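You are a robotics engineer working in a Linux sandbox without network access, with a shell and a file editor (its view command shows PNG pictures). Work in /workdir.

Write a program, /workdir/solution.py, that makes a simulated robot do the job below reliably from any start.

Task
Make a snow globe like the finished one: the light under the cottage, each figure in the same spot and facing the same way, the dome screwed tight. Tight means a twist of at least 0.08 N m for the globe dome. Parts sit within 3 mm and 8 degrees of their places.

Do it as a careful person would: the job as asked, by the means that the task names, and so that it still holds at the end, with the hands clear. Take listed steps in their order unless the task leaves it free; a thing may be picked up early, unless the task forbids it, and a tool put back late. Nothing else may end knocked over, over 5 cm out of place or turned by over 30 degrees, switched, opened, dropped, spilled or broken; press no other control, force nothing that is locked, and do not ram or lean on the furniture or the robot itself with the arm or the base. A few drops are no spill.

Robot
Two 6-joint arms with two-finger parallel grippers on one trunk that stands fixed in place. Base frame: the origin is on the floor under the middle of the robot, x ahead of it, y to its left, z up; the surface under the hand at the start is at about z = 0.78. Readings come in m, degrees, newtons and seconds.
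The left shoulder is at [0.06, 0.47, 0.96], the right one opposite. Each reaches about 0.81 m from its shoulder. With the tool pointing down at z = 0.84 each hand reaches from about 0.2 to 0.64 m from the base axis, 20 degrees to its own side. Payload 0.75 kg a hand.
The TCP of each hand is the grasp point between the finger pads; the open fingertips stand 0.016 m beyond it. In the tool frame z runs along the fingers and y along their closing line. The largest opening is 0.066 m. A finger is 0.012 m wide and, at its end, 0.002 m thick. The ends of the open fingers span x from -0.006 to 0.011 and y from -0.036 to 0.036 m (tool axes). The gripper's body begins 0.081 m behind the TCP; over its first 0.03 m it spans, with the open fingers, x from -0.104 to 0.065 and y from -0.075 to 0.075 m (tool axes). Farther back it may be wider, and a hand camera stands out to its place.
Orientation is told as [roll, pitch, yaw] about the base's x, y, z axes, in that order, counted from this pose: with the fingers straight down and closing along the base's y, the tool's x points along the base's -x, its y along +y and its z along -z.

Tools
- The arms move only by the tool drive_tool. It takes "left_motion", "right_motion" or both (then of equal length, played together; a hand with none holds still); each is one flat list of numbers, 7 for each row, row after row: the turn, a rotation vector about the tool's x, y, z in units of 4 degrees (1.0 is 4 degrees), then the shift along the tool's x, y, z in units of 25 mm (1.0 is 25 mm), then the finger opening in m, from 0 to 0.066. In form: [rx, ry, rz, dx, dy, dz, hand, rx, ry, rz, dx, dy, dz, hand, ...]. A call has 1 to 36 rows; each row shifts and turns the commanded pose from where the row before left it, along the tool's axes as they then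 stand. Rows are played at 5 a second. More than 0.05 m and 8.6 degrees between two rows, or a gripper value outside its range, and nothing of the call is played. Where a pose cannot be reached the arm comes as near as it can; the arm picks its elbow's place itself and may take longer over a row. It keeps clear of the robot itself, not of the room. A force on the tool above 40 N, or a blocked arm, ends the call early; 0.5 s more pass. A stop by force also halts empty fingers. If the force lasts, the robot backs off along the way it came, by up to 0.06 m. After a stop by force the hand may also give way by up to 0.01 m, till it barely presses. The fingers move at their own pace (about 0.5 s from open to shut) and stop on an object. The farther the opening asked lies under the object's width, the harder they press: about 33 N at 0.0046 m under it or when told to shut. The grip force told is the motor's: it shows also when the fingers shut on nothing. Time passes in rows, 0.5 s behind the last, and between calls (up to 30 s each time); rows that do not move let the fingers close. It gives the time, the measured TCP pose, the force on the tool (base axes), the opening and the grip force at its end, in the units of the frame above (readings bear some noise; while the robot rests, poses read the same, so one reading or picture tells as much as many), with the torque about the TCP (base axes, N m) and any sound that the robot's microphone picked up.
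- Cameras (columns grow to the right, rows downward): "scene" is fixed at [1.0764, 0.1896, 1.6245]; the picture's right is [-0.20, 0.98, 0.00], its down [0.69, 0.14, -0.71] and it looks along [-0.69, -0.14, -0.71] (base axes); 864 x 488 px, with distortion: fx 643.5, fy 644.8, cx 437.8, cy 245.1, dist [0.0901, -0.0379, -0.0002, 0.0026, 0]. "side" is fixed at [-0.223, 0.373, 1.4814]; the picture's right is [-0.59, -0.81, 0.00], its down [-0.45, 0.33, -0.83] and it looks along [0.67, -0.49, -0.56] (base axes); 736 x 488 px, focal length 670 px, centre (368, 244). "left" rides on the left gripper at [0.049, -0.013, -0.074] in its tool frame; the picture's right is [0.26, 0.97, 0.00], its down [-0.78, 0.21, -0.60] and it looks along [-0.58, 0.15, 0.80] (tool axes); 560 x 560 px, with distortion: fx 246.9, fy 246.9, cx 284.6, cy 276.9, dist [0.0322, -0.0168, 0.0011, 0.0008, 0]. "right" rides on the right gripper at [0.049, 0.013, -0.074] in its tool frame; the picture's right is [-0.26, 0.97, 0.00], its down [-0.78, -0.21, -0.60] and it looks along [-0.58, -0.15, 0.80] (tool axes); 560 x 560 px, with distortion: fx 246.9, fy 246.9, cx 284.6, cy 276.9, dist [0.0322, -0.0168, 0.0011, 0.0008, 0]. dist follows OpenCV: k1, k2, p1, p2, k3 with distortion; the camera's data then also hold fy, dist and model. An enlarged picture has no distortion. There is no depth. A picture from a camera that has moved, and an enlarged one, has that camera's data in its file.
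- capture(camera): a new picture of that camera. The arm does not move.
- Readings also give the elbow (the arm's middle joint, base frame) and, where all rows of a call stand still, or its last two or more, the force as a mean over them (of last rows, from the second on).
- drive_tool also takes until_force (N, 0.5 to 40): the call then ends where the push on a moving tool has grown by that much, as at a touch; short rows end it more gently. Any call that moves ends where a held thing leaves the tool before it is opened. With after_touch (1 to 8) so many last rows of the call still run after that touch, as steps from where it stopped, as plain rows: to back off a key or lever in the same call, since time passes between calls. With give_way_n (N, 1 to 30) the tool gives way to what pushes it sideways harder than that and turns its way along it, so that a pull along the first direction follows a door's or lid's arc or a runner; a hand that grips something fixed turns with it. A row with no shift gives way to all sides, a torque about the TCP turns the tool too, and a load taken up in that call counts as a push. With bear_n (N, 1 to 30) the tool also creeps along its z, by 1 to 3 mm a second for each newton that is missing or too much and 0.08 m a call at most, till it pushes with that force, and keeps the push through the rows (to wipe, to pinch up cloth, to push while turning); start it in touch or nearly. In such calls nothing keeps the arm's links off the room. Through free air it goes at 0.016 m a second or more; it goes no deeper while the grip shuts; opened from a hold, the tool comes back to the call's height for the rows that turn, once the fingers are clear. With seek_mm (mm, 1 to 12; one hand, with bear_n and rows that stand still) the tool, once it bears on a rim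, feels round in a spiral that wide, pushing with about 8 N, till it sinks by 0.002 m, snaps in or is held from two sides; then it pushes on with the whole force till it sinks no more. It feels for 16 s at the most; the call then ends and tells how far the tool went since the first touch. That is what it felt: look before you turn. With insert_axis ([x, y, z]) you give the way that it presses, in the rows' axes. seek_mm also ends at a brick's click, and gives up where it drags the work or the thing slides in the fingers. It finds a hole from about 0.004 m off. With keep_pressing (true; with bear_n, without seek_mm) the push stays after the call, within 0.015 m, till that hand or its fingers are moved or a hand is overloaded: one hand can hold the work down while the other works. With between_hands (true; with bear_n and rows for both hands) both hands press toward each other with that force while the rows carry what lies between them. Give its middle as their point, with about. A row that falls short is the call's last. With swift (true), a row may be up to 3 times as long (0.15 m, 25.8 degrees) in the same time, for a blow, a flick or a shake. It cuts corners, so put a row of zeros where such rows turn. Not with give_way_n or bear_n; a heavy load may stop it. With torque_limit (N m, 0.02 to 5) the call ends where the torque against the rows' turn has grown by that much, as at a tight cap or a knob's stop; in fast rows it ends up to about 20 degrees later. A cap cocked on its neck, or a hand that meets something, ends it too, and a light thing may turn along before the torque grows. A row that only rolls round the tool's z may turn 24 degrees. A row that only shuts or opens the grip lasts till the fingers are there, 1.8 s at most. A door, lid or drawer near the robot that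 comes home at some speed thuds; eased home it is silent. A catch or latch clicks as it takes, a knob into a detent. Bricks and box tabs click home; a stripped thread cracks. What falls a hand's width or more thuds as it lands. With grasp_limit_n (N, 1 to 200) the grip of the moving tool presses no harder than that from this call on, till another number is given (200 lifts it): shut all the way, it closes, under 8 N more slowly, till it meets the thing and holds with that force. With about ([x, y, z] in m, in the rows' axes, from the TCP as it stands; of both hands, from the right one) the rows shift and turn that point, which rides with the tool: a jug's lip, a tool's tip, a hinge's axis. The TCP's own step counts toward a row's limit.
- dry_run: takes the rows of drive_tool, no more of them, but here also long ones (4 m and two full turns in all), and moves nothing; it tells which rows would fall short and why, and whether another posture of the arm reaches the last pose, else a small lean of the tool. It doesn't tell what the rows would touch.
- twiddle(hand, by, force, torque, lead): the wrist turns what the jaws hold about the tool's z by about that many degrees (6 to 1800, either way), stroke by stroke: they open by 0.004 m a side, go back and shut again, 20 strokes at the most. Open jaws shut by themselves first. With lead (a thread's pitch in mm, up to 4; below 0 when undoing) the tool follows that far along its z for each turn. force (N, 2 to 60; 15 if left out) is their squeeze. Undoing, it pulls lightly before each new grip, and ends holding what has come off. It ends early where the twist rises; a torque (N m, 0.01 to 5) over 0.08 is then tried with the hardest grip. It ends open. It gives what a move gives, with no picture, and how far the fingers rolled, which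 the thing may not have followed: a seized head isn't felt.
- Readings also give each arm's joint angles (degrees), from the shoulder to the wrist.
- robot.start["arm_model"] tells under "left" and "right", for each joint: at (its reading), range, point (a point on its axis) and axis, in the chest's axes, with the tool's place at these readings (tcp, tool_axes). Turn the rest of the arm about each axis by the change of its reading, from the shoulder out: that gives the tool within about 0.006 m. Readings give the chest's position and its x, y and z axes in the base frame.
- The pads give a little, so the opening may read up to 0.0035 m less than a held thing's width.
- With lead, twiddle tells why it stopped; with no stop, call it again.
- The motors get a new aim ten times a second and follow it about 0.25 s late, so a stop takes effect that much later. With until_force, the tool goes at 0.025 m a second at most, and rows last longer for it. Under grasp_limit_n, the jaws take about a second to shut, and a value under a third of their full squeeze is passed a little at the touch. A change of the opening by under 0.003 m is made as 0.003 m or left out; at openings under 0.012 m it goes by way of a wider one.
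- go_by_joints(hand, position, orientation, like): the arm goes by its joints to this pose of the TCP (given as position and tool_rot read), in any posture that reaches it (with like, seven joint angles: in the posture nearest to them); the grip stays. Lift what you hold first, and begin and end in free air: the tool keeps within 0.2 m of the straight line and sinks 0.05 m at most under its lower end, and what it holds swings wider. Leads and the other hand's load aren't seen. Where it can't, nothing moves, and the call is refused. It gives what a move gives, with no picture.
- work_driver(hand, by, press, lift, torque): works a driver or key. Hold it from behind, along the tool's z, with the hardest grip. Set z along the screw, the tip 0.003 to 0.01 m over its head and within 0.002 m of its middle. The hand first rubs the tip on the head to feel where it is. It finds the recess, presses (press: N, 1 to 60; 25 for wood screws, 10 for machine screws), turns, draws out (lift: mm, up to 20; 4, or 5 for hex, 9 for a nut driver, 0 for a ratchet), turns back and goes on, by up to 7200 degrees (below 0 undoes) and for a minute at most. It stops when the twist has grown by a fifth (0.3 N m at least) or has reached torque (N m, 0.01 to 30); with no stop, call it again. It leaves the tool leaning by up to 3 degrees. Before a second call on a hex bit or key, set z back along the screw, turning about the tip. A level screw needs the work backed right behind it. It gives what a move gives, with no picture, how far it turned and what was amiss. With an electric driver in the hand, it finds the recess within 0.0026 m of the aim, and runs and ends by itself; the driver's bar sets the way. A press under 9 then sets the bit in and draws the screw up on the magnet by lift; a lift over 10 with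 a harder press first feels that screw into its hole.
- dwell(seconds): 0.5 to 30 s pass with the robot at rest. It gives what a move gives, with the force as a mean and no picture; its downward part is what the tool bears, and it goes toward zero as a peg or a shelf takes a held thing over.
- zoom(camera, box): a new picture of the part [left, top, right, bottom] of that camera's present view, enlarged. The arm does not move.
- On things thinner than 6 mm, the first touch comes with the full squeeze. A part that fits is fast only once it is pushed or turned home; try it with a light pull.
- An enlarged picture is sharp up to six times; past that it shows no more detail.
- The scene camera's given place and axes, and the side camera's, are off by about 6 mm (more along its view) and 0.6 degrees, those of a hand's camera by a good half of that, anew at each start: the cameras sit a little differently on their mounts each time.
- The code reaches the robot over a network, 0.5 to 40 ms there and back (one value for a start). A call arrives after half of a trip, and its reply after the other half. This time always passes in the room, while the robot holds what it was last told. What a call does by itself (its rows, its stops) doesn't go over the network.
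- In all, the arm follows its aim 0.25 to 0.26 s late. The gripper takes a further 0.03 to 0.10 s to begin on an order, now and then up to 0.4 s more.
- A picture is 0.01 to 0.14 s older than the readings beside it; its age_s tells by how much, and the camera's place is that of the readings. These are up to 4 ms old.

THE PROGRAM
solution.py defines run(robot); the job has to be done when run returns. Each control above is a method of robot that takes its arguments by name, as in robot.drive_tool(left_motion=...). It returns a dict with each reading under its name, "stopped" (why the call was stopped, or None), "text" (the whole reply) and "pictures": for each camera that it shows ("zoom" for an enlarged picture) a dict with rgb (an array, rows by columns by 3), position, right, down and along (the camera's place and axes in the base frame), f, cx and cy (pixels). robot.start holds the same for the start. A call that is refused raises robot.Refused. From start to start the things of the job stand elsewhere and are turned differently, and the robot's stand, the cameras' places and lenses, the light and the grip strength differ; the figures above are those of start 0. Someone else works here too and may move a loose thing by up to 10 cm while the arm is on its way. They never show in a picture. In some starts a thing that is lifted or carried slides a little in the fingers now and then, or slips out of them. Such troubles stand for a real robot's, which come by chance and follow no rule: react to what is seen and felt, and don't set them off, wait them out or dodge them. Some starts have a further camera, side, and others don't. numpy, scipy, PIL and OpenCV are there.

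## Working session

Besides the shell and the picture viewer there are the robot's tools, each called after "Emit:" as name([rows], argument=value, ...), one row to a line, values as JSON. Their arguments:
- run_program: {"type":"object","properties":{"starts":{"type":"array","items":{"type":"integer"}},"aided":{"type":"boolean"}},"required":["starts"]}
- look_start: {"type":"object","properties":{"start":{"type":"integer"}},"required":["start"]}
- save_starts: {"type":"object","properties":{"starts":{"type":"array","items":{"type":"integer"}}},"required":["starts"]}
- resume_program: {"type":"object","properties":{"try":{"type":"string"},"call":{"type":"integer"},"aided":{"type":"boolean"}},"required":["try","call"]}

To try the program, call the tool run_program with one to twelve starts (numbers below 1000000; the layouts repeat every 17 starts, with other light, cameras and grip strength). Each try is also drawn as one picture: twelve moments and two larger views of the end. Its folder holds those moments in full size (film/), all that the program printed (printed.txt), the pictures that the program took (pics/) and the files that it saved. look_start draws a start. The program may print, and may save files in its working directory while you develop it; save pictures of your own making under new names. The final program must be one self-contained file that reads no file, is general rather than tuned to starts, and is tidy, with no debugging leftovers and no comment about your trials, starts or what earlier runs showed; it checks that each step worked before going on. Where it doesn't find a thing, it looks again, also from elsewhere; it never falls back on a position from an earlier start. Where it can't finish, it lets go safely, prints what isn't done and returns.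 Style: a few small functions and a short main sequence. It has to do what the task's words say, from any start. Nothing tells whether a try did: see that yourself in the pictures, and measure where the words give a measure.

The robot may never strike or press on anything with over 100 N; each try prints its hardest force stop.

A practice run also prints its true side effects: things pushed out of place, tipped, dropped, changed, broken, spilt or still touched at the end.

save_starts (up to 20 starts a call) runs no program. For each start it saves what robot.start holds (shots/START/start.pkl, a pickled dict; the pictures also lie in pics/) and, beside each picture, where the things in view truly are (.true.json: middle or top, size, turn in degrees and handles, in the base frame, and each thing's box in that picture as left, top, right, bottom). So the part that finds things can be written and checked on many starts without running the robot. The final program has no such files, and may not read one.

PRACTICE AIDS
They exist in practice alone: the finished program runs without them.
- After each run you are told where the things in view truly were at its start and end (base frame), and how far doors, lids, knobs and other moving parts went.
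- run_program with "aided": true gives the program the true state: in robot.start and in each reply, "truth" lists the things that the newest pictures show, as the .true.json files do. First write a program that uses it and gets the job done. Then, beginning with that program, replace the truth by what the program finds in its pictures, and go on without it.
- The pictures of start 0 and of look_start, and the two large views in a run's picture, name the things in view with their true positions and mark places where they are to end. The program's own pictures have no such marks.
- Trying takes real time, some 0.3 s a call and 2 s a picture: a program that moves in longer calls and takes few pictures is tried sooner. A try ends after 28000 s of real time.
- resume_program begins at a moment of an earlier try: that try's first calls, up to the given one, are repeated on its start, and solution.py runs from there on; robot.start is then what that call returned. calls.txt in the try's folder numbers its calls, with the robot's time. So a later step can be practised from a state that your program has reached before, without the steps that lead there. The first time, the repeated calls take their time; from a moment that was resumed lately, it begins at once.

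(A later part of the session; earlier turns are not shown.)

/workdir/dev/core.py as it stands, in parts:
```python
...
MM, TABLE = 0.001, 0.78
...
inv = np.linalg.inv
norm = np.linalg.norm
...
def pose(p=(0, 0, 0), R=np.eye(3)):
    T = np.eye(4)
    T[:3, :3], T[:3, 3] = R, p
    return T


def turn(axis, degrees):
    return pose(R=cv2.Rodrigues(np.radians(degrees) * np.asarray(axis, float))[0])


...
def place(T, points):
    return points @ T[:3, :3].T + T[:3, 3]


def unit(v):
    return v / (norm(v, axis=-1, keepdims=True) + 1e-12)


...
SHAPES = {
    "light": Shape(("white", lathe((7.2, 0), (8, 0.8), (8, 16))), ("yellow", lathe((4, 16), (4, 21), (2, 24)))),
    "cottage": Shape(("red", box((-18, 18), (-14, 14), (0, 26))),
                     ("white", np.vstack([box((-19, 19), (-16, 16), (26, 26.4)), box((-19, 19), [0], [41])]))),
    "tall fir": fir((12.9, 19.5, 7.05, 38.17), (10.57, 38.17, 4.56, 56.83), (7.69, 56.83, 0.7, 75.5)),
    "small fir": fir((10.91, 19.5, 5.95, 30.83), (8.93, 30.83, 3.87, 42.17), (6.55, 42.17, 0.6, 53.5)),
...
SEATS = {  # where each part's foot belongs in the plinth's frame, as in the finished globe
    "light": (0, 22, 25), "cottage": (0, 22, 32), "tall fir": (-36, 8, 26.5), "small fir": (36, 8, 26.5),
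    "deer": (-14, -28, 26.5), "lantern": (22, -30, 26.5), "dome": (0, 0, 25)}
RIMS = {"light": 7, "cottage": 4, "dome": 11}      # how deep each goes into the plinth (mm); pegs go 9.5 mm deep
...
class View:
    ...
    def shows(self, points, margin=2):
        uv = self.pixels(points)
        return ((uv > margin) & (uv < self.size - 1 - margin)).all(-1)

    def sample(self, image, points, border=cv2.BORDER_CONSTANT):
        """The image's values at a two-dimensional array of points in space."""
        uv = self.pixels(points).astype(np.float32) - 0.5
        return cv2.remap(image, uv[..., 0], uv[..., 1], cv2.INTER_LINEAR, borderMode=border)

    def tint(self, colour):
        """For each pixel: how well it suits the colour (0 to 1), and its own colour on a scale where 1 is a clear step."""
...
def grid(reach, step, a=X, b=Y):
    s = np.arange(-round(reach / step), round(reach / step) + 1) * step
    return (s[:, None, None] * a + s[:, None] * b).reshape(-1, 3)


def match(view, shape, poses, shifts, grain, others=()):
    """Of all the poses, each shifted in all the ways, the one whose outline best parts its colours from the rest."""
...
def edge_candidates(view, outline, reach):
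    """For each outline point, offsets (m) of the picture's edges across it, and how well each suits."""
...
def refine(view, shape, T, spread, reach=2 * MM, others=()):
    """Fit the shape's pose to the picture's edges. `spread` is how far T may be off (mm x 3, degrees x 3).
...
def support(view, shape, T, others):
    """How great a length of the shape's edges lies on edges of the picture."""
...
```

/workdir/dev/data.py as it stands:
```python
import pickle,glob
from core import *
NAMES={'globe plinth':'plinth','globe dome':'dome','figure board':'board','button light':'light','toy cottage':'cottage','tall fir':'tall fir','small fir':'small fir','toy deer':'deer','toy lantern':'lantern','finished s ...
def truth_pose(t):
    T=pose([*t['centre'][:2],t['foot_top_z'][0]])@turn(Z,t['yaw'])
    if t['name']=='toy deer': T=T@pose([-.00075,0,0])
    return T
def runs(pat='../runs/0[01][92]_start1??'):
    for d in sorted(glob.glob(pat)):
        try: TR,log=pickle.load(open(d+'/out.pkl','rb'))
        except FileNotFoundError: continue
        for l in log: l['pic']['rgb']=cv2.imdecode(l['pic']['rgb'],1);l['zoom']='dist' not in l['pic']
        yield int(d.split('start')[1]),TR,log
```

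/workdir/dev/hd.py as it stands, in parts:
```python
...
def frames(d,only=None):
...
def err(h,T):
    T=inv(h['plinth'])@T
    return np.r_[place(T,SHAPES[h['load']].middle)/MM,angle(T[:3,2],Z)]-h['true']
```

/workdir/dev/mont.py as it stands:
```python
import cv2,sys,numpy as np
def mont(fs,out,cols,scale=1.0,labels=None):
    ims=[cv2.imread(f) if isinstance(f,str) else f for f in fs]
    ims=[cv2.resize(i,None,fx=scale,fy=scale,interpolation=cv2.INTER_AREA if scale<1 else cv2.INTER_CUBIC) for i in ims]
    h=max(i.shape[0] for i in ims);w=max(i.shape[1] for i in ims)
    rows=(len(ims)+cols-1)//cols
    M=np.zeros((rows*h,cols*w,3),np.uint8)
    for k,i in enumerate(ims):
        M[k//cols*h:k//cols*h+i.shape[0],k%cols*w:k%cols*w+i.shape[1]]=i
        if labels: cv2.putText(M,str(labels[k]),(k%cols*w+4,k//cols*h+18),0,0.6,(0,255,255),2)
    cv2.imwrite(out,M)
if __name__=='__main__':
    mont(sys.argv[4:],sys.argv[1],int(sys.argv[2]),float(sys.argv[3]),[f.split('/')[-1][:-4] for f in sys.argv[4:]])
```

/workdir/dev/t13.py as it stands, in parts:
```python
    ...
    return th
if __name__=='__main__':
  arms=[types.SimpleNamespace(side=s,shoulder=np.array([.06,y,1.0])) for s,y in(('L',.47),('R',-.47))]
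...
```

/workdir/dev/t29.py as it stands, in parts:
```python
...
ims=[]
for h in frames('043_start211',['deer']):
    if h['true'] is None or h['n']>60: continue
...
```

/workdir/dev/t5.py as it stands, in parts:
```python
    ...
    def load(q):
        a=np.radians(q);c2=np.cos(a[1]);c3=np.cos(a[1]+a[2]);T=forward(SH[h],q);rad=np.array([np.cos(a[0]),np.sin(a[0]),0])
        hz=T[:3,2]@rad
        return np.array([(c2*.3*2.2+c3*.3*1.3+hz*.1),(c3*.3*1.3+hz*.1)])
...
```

View /workdir/dev/m1.png

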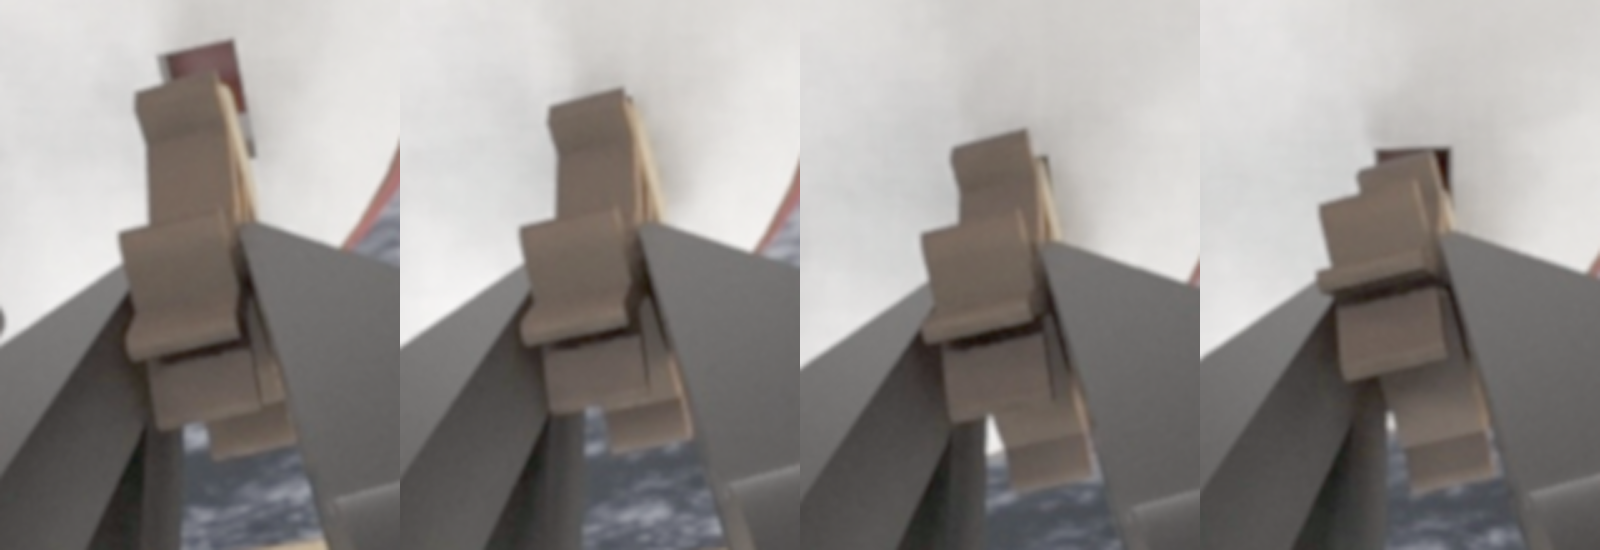

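```bash
cd /workdir/dev && cat > t30.py <<'EOF'
from hd import *
import time
def parts(view,shape,T,others):
    outline = shape.outline(T, view.eye, others)
    if len(outline[0])<3: return 0,0,0
    points,out,along,colours,crease=outline
    offsets, weight, pixel = edge_candidates(view, outline, 0)
    lengths = norm(np.cross(along, unit(points - view.eye)), axis=1)
    inner=np.zeros(len(points))
    for c in set(colours): inner[colours==c]=view.sample(view.tint(c),(points-0.7*MM*out)[None,colours==c])[0,:,0]
    return (weight * (abs(offsets) < pixel + 0.15 * MM)).max(1) @ lengths, (1-inner)@lengths, lengths.sum()
if __name__=='__main__':
  for h in frames('043_start211',['deer']):
    if h['n'] not in (48,49,53): continue
    view,others,tool=h['view'],h['others'],h['tool'];shape=SHAPES['deer']
    T, pad = tool @ h['held'], tool @ pose(np.array([3, 0, 11]) * MM);ray = unit(place(T, shape.middle) - view.eye)
    R=[];t=time.time()
    for a in range(-24,25,6):
        U=match(view, shape, [pad @ turn(Y, a) @ inv(pad) @ T], grid(10 * MM, MM, tool[:3, 0], tool[:3, 2]), MM, others)
        for d in (-4,0,4):
            V,q=refine(view,shape,pose(d*MM*ray)@U[1],(2,2,2,3,3,3),1.5*MM,others)
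            R.append((*parts(view,shape,V,others),a,d,U[0],q,err(h,V)))
    print(h['n'],time.time()-t,'old',np.array(parts(view,shape,tool@h['after'],others)),err(h,tool@h['after']))
    for r in sorted(R,key=lambda r:-r[0])[:7]: print('  ',np.array(r[:5]),f'{r[5]:.2f} {r[6]:.2f}',r[7])
EOF
python3 t30.py
```

```text
48 0.6559605598449707 old [157.1  45.9 305.3] [-2.3  1.3 -2.5 -2.5]
   [141.2  49.9 306.2   6.0  -4.0] 0.64 0.44 [-4.0  1.1 -6.1 -0.7]
   [120.6  68.6 272.9 -24.0  -4.0] 0.60 0.45 [ 1.9  1.6  7.5 19.0]
   [110.5  61.9 264.4 -24.0   0.0] 0.60 0.42 [-1.0  1.6  2.5 18.4]
   [106.1  52.0 260.0 -24.0   4.0] 0.60 0.35 [-3.3  1.6 -1.4 17.5]
   [102.8  56.2 233.8  -6.0  -4.0] 0.70 0.41 [-2.0  0.5 -7.3  1.9]
   [ 81.8  27.8 204.7   6.0   4.0] 0.64 0.37 [ -7.5   0.5 -12.7   1.1]
   [ 72.5  75.8 290.6  18.0   0.0] 0.58 0.24 [-8.6 -0.2 -6.4 15.1]
49 0.7834784984588623 old [126.9  79.4 299.5] [ 0.9  0.9 -5.5 -8.0]
   [139.8  59.0 291.1 -12.0   0.0] 0.66 0.48 [-0.4  1.1 -0.8 -0.8]
   [138.0  66.5 300.4 -12.0  -4.0] 0.66 0.44 [ 1.4  1.1  1.2 -1.2]
   [136.0  61.6 293.8  -6.0   0.0] 0.62 0.46 [-1.1  1.2 -2.7 -2.8]
   [134.0  88.2 308.3  12.0  -4.0] 0.53 0.33 [ 2.7  0.8 -8.3  0.1]
   [133.0  85.7 304.1   0.0  -4.0] 0.68 0.40 [ 1.7  0.9 -4.1 -7.8]
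   [132.8  53.6 287.2 -12.0   4.0] 0.66 0.44 [-1.5  1.2 -2.0  0.4]
   [132.6  64.2 290.6  -6.0  -4.0] 0.62 0.41 [ 0.3  1.0 -0.2 -2.0]
53 0.7468857765197754 old [117.9  65.7 273.7] [ -0.3   1.5  -7.1 -11.6]
   [122.9  80.8 290.6   0.0  -4.0] 0.63 0.40 [  1.2   1.5  -5.7 -12.8]
   [122.0  59.2 271.7 -12.0  -4.0] 0.68 0.42 [-0.1  1.4 -1.6 -2.5]
   [119.7 115.2 341.9   6.0  -4.0] 0.55 0.28 [  1.4   1.4   2.6 -15.7]
   [117.1  57.7 271.1 -12.0   0.0] 0.68 0.41 [-1.0  1.4 -3.3 -2.6]
   [117.0  68.0 275.1  -6.0  -4.0] 0.68 0.39 [ 0.0  1.4 -2.9 -5.2]
   [114.9  74.3 280.3  -6.0   0.0] 0.68 0.36 [-0.2  1.4 -5.6 -8.6]
   [112.7  55.7 259.4  -6.0   4.0] 0.68 0.38 [-2.5  1.4 -9.4 -9.0]
```

```bash
cd /workdir/dev && cat > t31.py <<'EOF'
from hd import *
import time
def memo(view,shape,T,others):
    points,out=shape.outline(T,view.eye,others)[:2]
    k=np.flatnonzero(view.shows(points));k=k[::len(k)//150+1]
    spots=np.vstack([points[k]+s*MM*out[k] for s in (-1.2,-0.4,0.4)])
    return place(inv(T),spots),np.sqrt(view.sample(view.rgb,spots[None]))
def recall(view,mem,poses,shifts):
    best=[]
    for U in poses:
        d=norm(np.sqrt(view.sample(view.rgb,place(U,mem[0])+shifts[:,None]))-mem[1],axis=2)
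        e=(d*d/(d*d+CAP**2)).mean(1);best.append((e.min(),pose(shifts[e.argmin()])@U))
    return min(best,key=first)
CAP=1.5
def track(view,mem,T,tool):
    pad = tool @ pose(np.array([3, 0, 11]) * MM);x,y,z=tool[:3,:3].T
    piv=lambda T,A:[pad @ turn(Y, a) @ inv(pad) @ T for a in A]
    e,U=min([recall(view,mem,piv(T,range(-21,22,3)),grid(8*MM,MM,x,z)),recall(view,mem,[T],grid(0,MM))],key=first)
    for s in (1,.5):
        e,U=recall(view,mem,piv(U,np.arange(-2,3)*s),np.vstack([grid(1.5*s*MM,.5*s*MM,x,z)+d*s*MM*y for d in (-.4,0,.4)]))
    return e,U
def edge(view,shape,T,tool,others):
    pad = tool @ pose(np.array([3, 0, 11]) * MM)
    poses = [pad @ turn(Y, a) @ inv(pad) @ T for a in range(-24, 25, 4)]
    slid = match(view, shape, poses, grid(10 * MM, MM, tool[:3, 0], tool[:3, 2]), MM, others)[1]
    ray = unit(place(T, shape.middle) - view.eye)
    starts = [pose(d * MM * ray) @ U for U in (T, slid) for d in (0, -3, 3)]
    fits = [refine(view, shape, U, (2, 2, 2, 3, 3, 3), 1.5 * MM, others) for U in starts]
    moved = lambda U: norm(place(U, shape.corners) - place(T, shape.corners), axis=1).max()
    return max(fits, key=lambda fit: support(view, shape, fit[0], others) * max(1 - 40 * moved(fit[0]), 0.8))[0]
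if __name__=='__main__':
  E=[]
  for d in sys.argv[2:]:
    for h in frames(d):
        if h['plinth'] is None: continue
        view,others,tool,shape=h['view'],h['others'],h['tool'],SHAPES[h['load']]
        if h['fresh']:
            T=edge(view,shape,tool@h['held'],tool,others);chain=[inv(tool)@T]*3;mem=[memo(view,shape,T,others)]*3;Ts=[T]*3;e=0
        else:
            Ts=[edge(view,shape,tool@chain[0],tool,others)]
            e,U=track(view,mem[1],tool@chain[1],tool);Ts.append(U)
            e2,U=track(view,mem[2],tool@chain[2],tool);Ts.append(refine(view,shape,U,(.3,.3,.3,.6,.6,.6),.7*MM,others)[0])
            chain=[inv(tool)@T for T in Ts];mem=[memo(view,shape,T,others) for T in Ts]
        if h['true'] is not None: E.append((d,h['n'],h['load'],e,np.array([err(h,T) for T in Ts]),h['true']))
  pickle.dump(E,open(sys.argv[1],'wb'))
EOF
cat > t31b.py <<'EOF'
import pickle,sys,numpy as np
np.set_printoptions(precision=1,suppress=True,linewidth=200,floatmode='fixed')
E=sum([pickle.load(open(f,'rb')) for f in sys.argv[1:]],[])
for n in dict.fromkeys(e[2] for e in E):
    A=np.array([e[4] for e in E if e[2]==n]);d=np.linalg.norm(A[...,:3],axis=2)
    print(f'{n:10}',len(A),*[f'| med {np.median(d[:,k]):.1f} p90 {np.percentile(d[:,k],90):.1f} max {d[:,k].max():.1f} tilt p90 {np.percentile(abs(A[:,k,3]),90):.1f} max {abs(A[:,k,3]).max():.0f}' for k in range(A.shape[1])])
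EOF
export OMP_NUM_THREADS=1; time (python3 t31.py /tmp/a.pkl 041_start204 041_start207 041_start208 041_start219 & python3 t31.py /tmp/b.pkl 043_start204 043_start209 043_start210 043_start211; wait); python3 t31b.py /tmp/a.pkl /tmp/b.pkl
```

```text
light      44 | med 0.8 p90 1.5 max 2.2 tilt p90 1.3 max 2 | med 1.2 p90 2.1 max 5.5 tilt p90 2.9 max 7 | med 0.9 p90 2.0 max 6.4 tilt p90 2.6 max 21
cottage    40 | med 1.4 p90 2.6 max 3.5 tilt p90 1.1 max 3 | med 2.3 p90 5.3 max 12.4 tilt p90 6.8 max 21 | med 1.7 p90 4.7 max 12.8 tilt p90 4.3 max 19
deer       56 | med 1.3 p90 3.6 max 9.3 tilt p90 8.1 max 77 | med 2.7 p90 11.1 max 16.9 tilt p90 10.1 max 66 | med 2.5 p90 11.1 max 16.6 tilt p90 7.3 max 66
small fir  34 | med 0.9 p90 1.4 max 2.4 tilt p90 0.7 max 1 | med 1.3 p90 4.5 max 6.0 tilt p90 7.3 max 26 | med 1.1 p90 4.0 max 5.4 tilt p90 7.5 max 25
lantern    39 | med 1.0 p90 1.6 max 2.6 tilt p90 1.4 max 2 | med 1.4 p90 7.3 max 8.6 tilt p90 7.0 max 10 | med 1.3 p90 4.9 max 7.4 tilt p90 5.6 max 9
tall fir   46 | med 1.1 p90 3.0 max 10.3 tilt p90 0.9 max 7 | med 1.3 p90 4.3 max 6.7 tilt p90 3.8 max 17 | med 1.1 p90 3.7 max 6.2 tilt p90 3.6 max 6
dome       49 | med 1.8 p90 3.7 max 6.6 tilt p90 1.0 max 2 | med 1.9 p90 6.9 max 14.2 tilt p90 1.3 max 4 | med 2.0 p90 5.8 max 11.2 tilt p90 1.3 max 2
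real	1m36.698s
user	2m53.077s
sys	0m2.428s
```

```bash
cd /workdir/dev && cat > t31c.py <<'EOF'
import pickle,sys,numpy as np
from core import SEATS,SHAPES,MM
np.set_printoptions(precision=1,suppress=True,linewidth=200,floatmode='fixed')
E=sum([pickle.load(open(f,'rb')) for f in sys.argv[2:]],[])
for e in E:
    if e[2] in sys.argv[1].split(',') and (np.linalg.norm(e[4][0,:3])>2.5 or abs(e[4][0,3])>3):
        print(e[0][2:3],e[0][-3:],e[1],e[2],f'{e[3]:.2f}','true',e[5]-np.r_[SEATS[e[2]]+SHAPES[e[2]].middle/MM,0],*e[4][:2])
EOF
python3 t31c.py "deer,tall fir,cottage,lantern" /tmp/a.pkl /tmp/b.pkl | sed 's/  */ /g'; cd ..; sed 's/  */ /g; s/-0\.0\b/0/g; s/\[ /[/g' runs/043_start210/log.txt | awk '$1>=418 && $1<=645' | cut -c1-200 | grep -v CP
```

```text
1 208 54 lantern 0.00 true [-8.1 2.9 87.8 0.0] [-1.5 1.6 -1.4 1.1] [-1.5 1.6 -1.4 1.1]
1 219 35 cottage 0.00 true [ 6.0 1.0 81.5 4.0] [ 1.8 -1.8 -2.5 0.1] [ 1.8 -1.8 -2.5 0.1]
1 219 36 cottage 0.21 true [-5.0 -3.0 47.5 0.0] [ 1.7 -0.4 -2.6 0.8] [ 1.6 -0.6 -1.8 0.2]
1 219 37 cottage 0.21 true [-1.0 1.0 12.5 1.0] [ 0.3 -0.1 -2.6 0.6] [ 0.0 0.5 -5.3 1.1]
1 219 56 deer 0.24 true [-2.7 2.0 44.9 1.0] [ 2.2 -1.7 1.8 -0.7] [ 0.9 -1.6 0.6 -0.7]
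1 219 57 deer 0.23 true [-0.7 -0.0 13.9 2.0] [ 2.1 -0.4 2.3 -1.7] [ 0.8 -0.4 1.4 -1.8]
1 219 85 tall fir 0.00 true [-2.1 -0.7 79.8 1.0] [ 2.7 -1.3 0.3 0.4] [ 2.7 -1.3 0.3 0.4]
3 204 25 cottage 0.00 true [-2.5 1.2 82.5 1.0] [-0.7 1.6 -2.0 -0.5] [-0.7 1.6 -2.0 -0.5]
3 204 29 cottage 0.34 true [-0.3 0.8 0.5 0.0] [ 0.5 -0.4 -1.4 3.1] [ 0.9 3.0 -3.0 5.9]
3 209 28 cottage 0.00 true [-2.8 -2.9 80.5 0.0] [-1.4 -1.1 -2.0 1.1] [-1.4 -1.1 -2.0 1.1]
3 209 43 deer 0.31 true [ 0.4 -0.9 8.9 7.0] [-0.5 -0.8 0.7 -4.1] [-0.3 -0.4 -1.9 -2.1]
3 209 44 deer 0.44 true [-0.1 -0.6 8.9 1.0] [ 2.0 0.4 -1.7 4.1] [ 5.5 0.6 -9.3 2.9]
3 209 45 deer 0.43 true [-0.3 -1.6 8.9 3.0] [ 2.2 -0.4 -1.8 1.6] [ 5.6 -0.4 -9.0 2.2]
3 209 46 deer 0.36 true [ 0.9 -0.9 8.9 2.0] [ 1.0 -0.2 -1.9 3.6] [ 5.2 -0.4 -10.1 0.4]
3 209 47 deer 0.33 true [-0.3 -1.6 9.9 3.0] [ 2.2 0.4 -3.1 2.6] [ 5.4 0.2 -9.3 6.3]
3 210 73 tall fir 0.30 true [-0.9 0.6 9.7 6.0] [-1.5 -2.7 -0.6 -2.2] [-2.4 -3.7 -2.6 -1.5]
3 210 74 tall fir 0.32 true [-3.9 -1.3 8.7 11.0] [-1.9 -2.7 -0.2 -2.3] [-3.8 -4.4 -3.3 -5.5]
3 210 75 tall fir 0.36 true [0.2 1.6 9.7 2.0] [-1.6 -3.0 -0.1 -0.9] [-2.3 -3.4 -3.0 11.8]
3 210 76 tall fir 0.18 true [-3.9 -1.3 8.7 8.0] [-7.3 -7.3 0.1 -1.1] [-3.9 -3.6 -3.3 1.1]
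3 210 77 tall fir 0.33 true [-10.8 -12.1 6.7 24.0] [-6.1 -7.0 -0.6 -6.7] [ -2.1 -2.4 -5.7 -16.8]
3 211 48 deer 0.30 true [ 0.7 -0.2 8.9 5.0] [-1.8 1.3 -1.9 -2.6] [-1.5 0.9 -2.2 -1.1]
3 211 49 deer 0.26 true [ 2.7 0.8 7.9 10.0] [ 1.7 1.0 -3.2 -8.4] [-0.4 0.9 -1.9 -0.9]
3 211 50 deer 0.17 true [ 0.7 -0.2 8.9 10.0] [ 1.3 0.9 -3.3 -7.8] [-1.4 0.8 -3.5 -0.4]
3 211 52 deer 0.11 true [-1.2 -1.3 9.9 14.0] [-0.4 0.9 -2.6 -2.1] [-0.4 0.4 -2.6 -0.4]
3 211 53 deer 0.17 true [ 0.7 -0.2 7.9 18.0] [-1.0 1.4 -2.6 -4.7] [-1.7 0.7 -4.0 -0.8]
3 211 78 deer 0.00 true [ 6.7 2.9 74.0 86.0] [ -2.7 -1.9 -0.0 -66.5] [ -2.7 -1.9 -0.0 -66.5]
3 211 79 deer 0.60 true [ 4.7 2.8 47.9 66.0] [ -3.3 -1.3 -0.5 -65.6] [ -5.2 -0.9 -2.6 -58.3]
3 211 80 deer 0.32 true [ 3.7 1.8 15.9 67.0] [ -2.4 -0.7 -4.4 -61.9] [ -5.3 -1.1 -3.4 -57.0]
3 211 81 deer 0.32 true [ 5.7 0.9 2.9 75.0] [ -9.2 -0.6 0.3 -69.0] [ -5.2 -1.1 -3.3 -55.3]
3 211 82 deer 0.41 true [10.7 -0.0 -0.1 84.0] [ -5.3 -0.3 0.4 -77.2] [ -8.9 -0.4 2.2 -43.4]
 418 == tall fir left lean [30.0 30.0] w 0.0258 from [0.494, -0.009, 0.78] to seat 0.0s
 425 v65 tall fir 0.77 shift [-1.8 5.0] [0.0 0.0 2.5 -0.7 -0.7 4.2]
 435 v66 tall fir 0.70 shift [0.3 0.2] [0.0 0.0 -0.7 0 0.1 0.0]
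 447 gap 24.6 F 19.2 miss [-2.3 0 -0.3] trim [3.1 -3.7 6.2]
 458 v67 plinth 0.63 shift [3.7 -5.0] held 0.56 moved 0.9,1.3 rel [-1.6 -1.5 77.9] tilt [-1.2 0.6] Fz -1.3 miss [-2.3 0 -0.3] then [-115.2 -98.1 104.2]
 466 v68 plinth 0.66 shift [0.3 -0.6] held 0.56 moved 0.4,0.7 rel [-0.8 -2.2 40.7] tilt [-1.2 -0.1] Fz 3.4 miss [2.3 -1.1 -4.7] then [0.0 0.0 0.0]
 473 v69 plinth 0.62 shift [0.3 -0.3] held 0.49 moved 0.3,0.9 rel [0.3 0.1 18.1] tilt [-0.7 -0.5] Fz 3.5 miss [0.2 0.1 2.4] then [0.0 0.0 0.0]
 485 v70 plinth 0.60 shift [0.0 0.1] held 0.47 moved 0.4,2.1 rel [1.7 -0.2 9.1] tilt [-2.7 -1.7] Fz 5.9 miss [0.4 0.9 -3.1] then [0.4 -0.3 -0.1]
 498 v71 plinth 0.62 shift [0.3 -0.3] held 0.46 moved 2.5,7.9 rel [0.5 -2.3 8.9] tilt [-7.1 -4.3] Fz 8.9 miss [2.0 -1.0 3.1] then [1.5 -0.3 -6.9]
 512 v72 plinth 0.60 shift [-0.1 0.1] held 0.42 moved 0.6,1.5 rel [1.5 -1.3 9.3] tilt [-2.9 -1.1] Fz 6.9 miss [1.1 0.8 0.7] then [0.8 -0.1 -4.6]
 521 v73 plinth 0.59 shift [0.3 -0.1] held 0.40 moved 1.2,2.6 rel [-0.3 -1.3 9.2] tilt [-3.3 -1.3] Fz 7.8 miss [-0.2 -0.2 -0.8] then [1.5 1.1 -2.3]
 524 v74 plinth 0.60 shift [-0.1 -0.2] held 0.38 moved 4.3,6.9 rel [1.2 -0.1 9.1] tilt [-8.8 -4.6] Fz 10.0 miss [-0.2 -0.2 -0.8] then [2.8 -0.7 -3.3]
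 538 v75 plinth 0.41 shift [0.4 0.3] held 0.40 moved 0.3,0.2 rel [0.0 -0.9 9.5] tilt [-0.9 0.4] Fz 8.8 miss [0.5 0.3 1.6] then [1.7 0.1 -5.1]
 540 v76 plinth 0.42 shift [-0.4 0.0] held 0.44 moved 5.6,4.1 rel [-5.4 -6.6 9.5] tilt [-4.3 0.3] Fz 10.2 miss [0.5 0.3 1.6] then [3.2 -1.8 -5.7]
 554 v77 plinth 0.43 shift [9.7 -5.1] held 0.48 moved 9.6,17.4 rel [-2.2 -5.2 9.6] tilt [-16.7 -14.2] Fz 7.6 miss [-2.5 1.1 -2.1] then [3.0 -5.3 -0.9]
 579 v78 plinth 0.05 shift [0.0 0.0] [-3.3 -3.9 0.7 0.1 0.2 -0.8]
 583 PRINT Trying again: the plinth is not where it was
 594 SURVEY v79 pli 69 0.351,-0.060,0 y74
 633 before letting go TRUE rel [344.1 129.2 -53.2] yaw 114 tilt 97 pl [0.365, -0.059] 74.0
 633 after TRUE rel [344.4 128.3 -53.2] yaw 114 tilt 97 pl [0.365, -0.059] 74.0
 640 SURVEY v80 tal 86 0.303,0.311,15 tilt97
 640 == tall fir left lean [-37.0 60.0] w 0.0258 from [0.303, 0.311, 0.795] to [0.277, -0.171, 0.78] 0.2s
```

```bash
cd /workdir && python3 dev/mont.py dev/m1.png 4 0.7 runs/043_start210/v07[0-24-8]*
```

```text
(no output)
```

View /workdir/dev/m1.png

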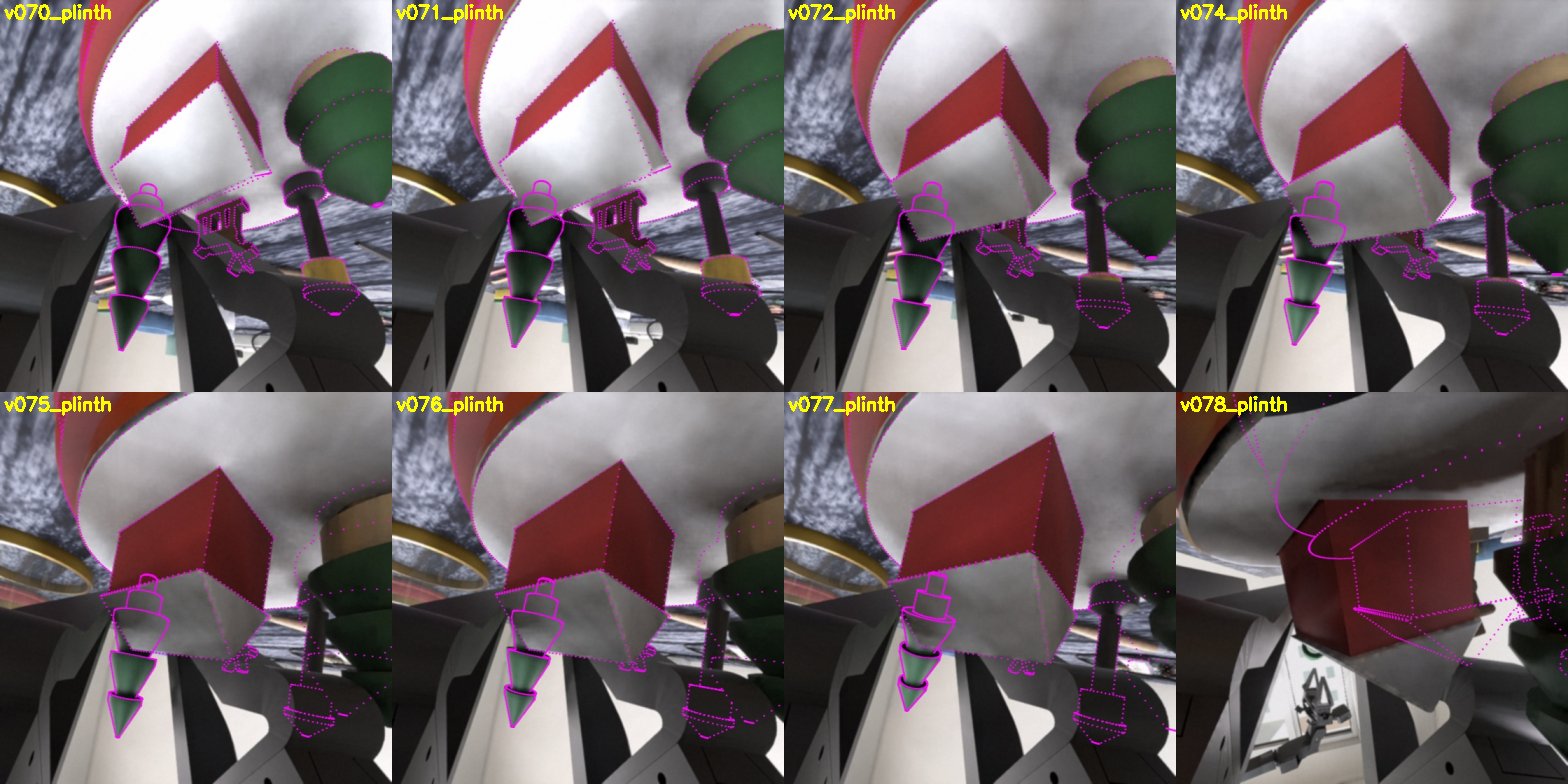

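```bash
cd /workdir/dev && cat > t32.py <<'EOF'
from hd import *
from t30 import parts
from t31 import edge
def edge2(view,shape,T,tool,others,seat,rim,mode):
    pad = tool @ pose(np.array([3, 0, 11]) * MM)
    slid = [match(view, shape, [pad @ turn(Y, a+b) @ inv(pad) @ T for b in (-4,0,4)], grid(10 * MM, MM, tool[:3, 0], tool[:3, 2]), MM, others)[1] for a in (-12,0,12)]
    ray = unit(place(T, shape.middle) - view.eye)
    starts = [pose(d * MM * ray) @ U for U in (T, *slid) for d in (0, -3, 3)]
    fits = [refine(view, shape, U, (2, 2, 2, 3, 3, 3), 1.5 * MM, others)[0] for U in starts]
    moved = lambda U: norm(place(U, shape.corners) - place(T, shape.corners), axis=1).max()
    def score(U):
        s,v,n=parts(view,shape,U,others);o=(U-seat)[:3,3]
        pen=max(min(rim-o[2],norm(o[:2]))-1.5*MM,0)
        if mode==1: return (s-0.5*v)*max(1-30*moved(U),.85)
        if mode==2: return (s-0.5*v)*max(1-30*moved(U),.85)/(1+(pen/(4*MM))**2)
        if mode==3: return s*s/max(n,1)*max(1-30*moved(U),.85)/(1+(pen/(4*MM))**2)
    return max(fits,key=score)
if __name__=='__main__':
  E=[]
  for d in sys.argv[2:]:
    for h in frames(d):
        if h['plinth'] is None or (d.endswith('211') and h['n']>60): continue
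        view,others,tool,shape=h['view'],h['others'],h['tool'],SHAPES[h['load']]
        seat=h['plinth']@pose(np.array(SEATS[h['load']])*MM);rim=RIMS.get(h['load'],9.5)*MM
        if h['fresh']: chain=[h['held']]*4
        Ts=[edge(view,shape,tool@chain[0],tool,others)]+[edge2(view,shape,tool@chain[k],tool,others,seat,rim,k) for k in (1,2,3)]
        chain=[inv(tool)@T for T in Ts]
        if h['true'] is not None: E.append((d,h['n'],h['load'],0,np.array([err(h,T) for T in Ts]),h['true']))
  pickle.dump(E,open(sys.argv[1],'wb'))
EOF
export OMP_NUM_THREADS=1; time (python3 t32.py /tmp/a.pkl 041_start204 041_start207 041_start208 041_start219 & python3 t32.py /tmp/b.pkl 043_start204 043_start209 043_start210 043_start211; wait); python3 t31b.py /tmp/a.pkl /tmp/b.pkl | sed 's/med //g; s/p90 //g; s/max //g; s/tilt/t/g'
```

```text
light      44 | 0.8 1.5 2.2 t 1.3 2 | 0.9 2.7 12.0 t 2.0 18 | 0.9 2.0 2.9 t 1.5 2 | 0.9 1.8 2.2 t 1.3 2
cottage    40 | 1.4 2.6 3.5 t 1.1 3 | 1.4 2.6 3.5 t 1.0 2 | 1.4 2.6 3.5 t 1.0 2 | 1.4 2.6 3.5 t 1.0 2
deer       51 | 1.2 3.1 3.9 t 3.6 8 | 1.3 3.3 11.2 t 5.6 14 | 1.2 3.3 11.2 t 5.6 8 | 1.2 2.9 4.7 t 3.0 4
small fir  34 | 0.9 1.4 2.4 t 0.7 1 | 0.9 1.5 2.7 t 0.7 1 | 0.9 1.5 2.7 t 0.7 1 | 0.9 1.4 2.7 t 0.7 1
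lantern    39 | 1.0 1.6 2.6 t 1.4 2 | 1.0 1.6 2.6 t 1.3 2 | 1.0 1.6 2.6 t 1.3 2 | 1.0 1.6 2.6 t 1.3 2
tall fir   46 | 1.1 3.0 10.3 t 0.9 7 | 1.1 18.5 26.2 t 5.8 10 | 1.1 16.8 19.1 t 5.1 10 | 1.1 2.5 9.6 t 1.1 9
dome       49 | 1.8 3.7 6.6 t 1.0 2 | 1.9 3.6 6.6 t 1.3 2 | 1.9 3.7 16.8 t 1.4 10 | 1.8 3.6 8.3 t 1.3 2
real	4m41.106s
user	8m42.594s
sys	0m1.328s
```

```bash
cd /workdir/dev && python3 - <<'EOF'
s=open('t32.py').read()
s=s.replace("fits = [refine(view, shape, U, (2, 2, 2, 3, 3, 3), 1.5 * MM, others)[0] for U in starts]","ff = [refine(view, shape, U, (2, 2, 2, 3, 3, 3), 1.5 * MM, others) for U in starts];fits=[f[0] for f in ff];Q={id(f[0]):f[1] for f in ff}")
s=s.replace("if mode==1: return (s-0.5*v)*max(1-30*moved(U),.85)","if mode==1: return s*s/max(n,1)*max(1-30*moved(U),.85)")
s=s.replace("if mode==2: return (s-0.5*v)*max(1-30*moved(U),.85)/(1+(pen/(4*MM))**2)","if mode==2: return s*Q[id(U)]*max(1-30*moved(U),.85)")
s=s.replace("if mode==3: return s*s/max(n,1)*max(1-30*moved(U),.85)/(1+(pen/(4*MM))**2)","if mode==3: return s*s/max(n,1)*max(1-40*moved(U),.75)")
s=s.replace("frames(d):","frames(d,['deer','tall fir','light','dome']):")
open('t32b.py','w').write(s)
EOF
export OMP_NUM_THREADS=1; time (python3 t32b.py /tmp/a.pkl 041_start204 041_start207 041_start208 041_start219 & python3 t32b.py /tmp/b.pkl 043_start204 043_start209 043_start210 043_start211; wait); python3 t31b.py /tmp/a.pkl /tmp/b.pkl | sed 's/med //g; s/p90 //g; s/max //g; s/tilt/t/g'; cd ..; python3 dev/mont.py dev/m1.png 4 1 runs/043_start211/v00[12]* runs/043_start211/v02[12]*
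```

```text
light      44 | 0.8 1.5 2.2 t 1.3 2 | 0.9 1.8 2.2 t 1.3 2 | 0.9 1.9 2.3 t 1.2 2 | 0.9 1.8 2.2 t 1.3 2
deer       51 | 1.2 3.1 3.9 t 3.6 8 | 1.2 2.9 4.7 t 3.0 4 | 1.2 2.7 7.2 t 2.5 11 | 1.2 2.9 3.8 t 2.6 8
tall fir   46 | 1.1 3.0 10.3 t 0.9 7 | 1.1 2.5 9.6 t 1.1 9 | 1.0 2.5 12.3 t 1.1 11 | 1.0 2.9 15.3 t 1.1 10
dome       49 | 1.8 3.7 6.6 t 1.0 2 | 1.8 3.6 8.3 t 1.3 2 | 1.9 3.7 8.3 t 1.2 2 | 1.8 3.6 6.6 t 1.3 2
real	3m9.022s
user	5m57.498s
sys	0m0.868s
```

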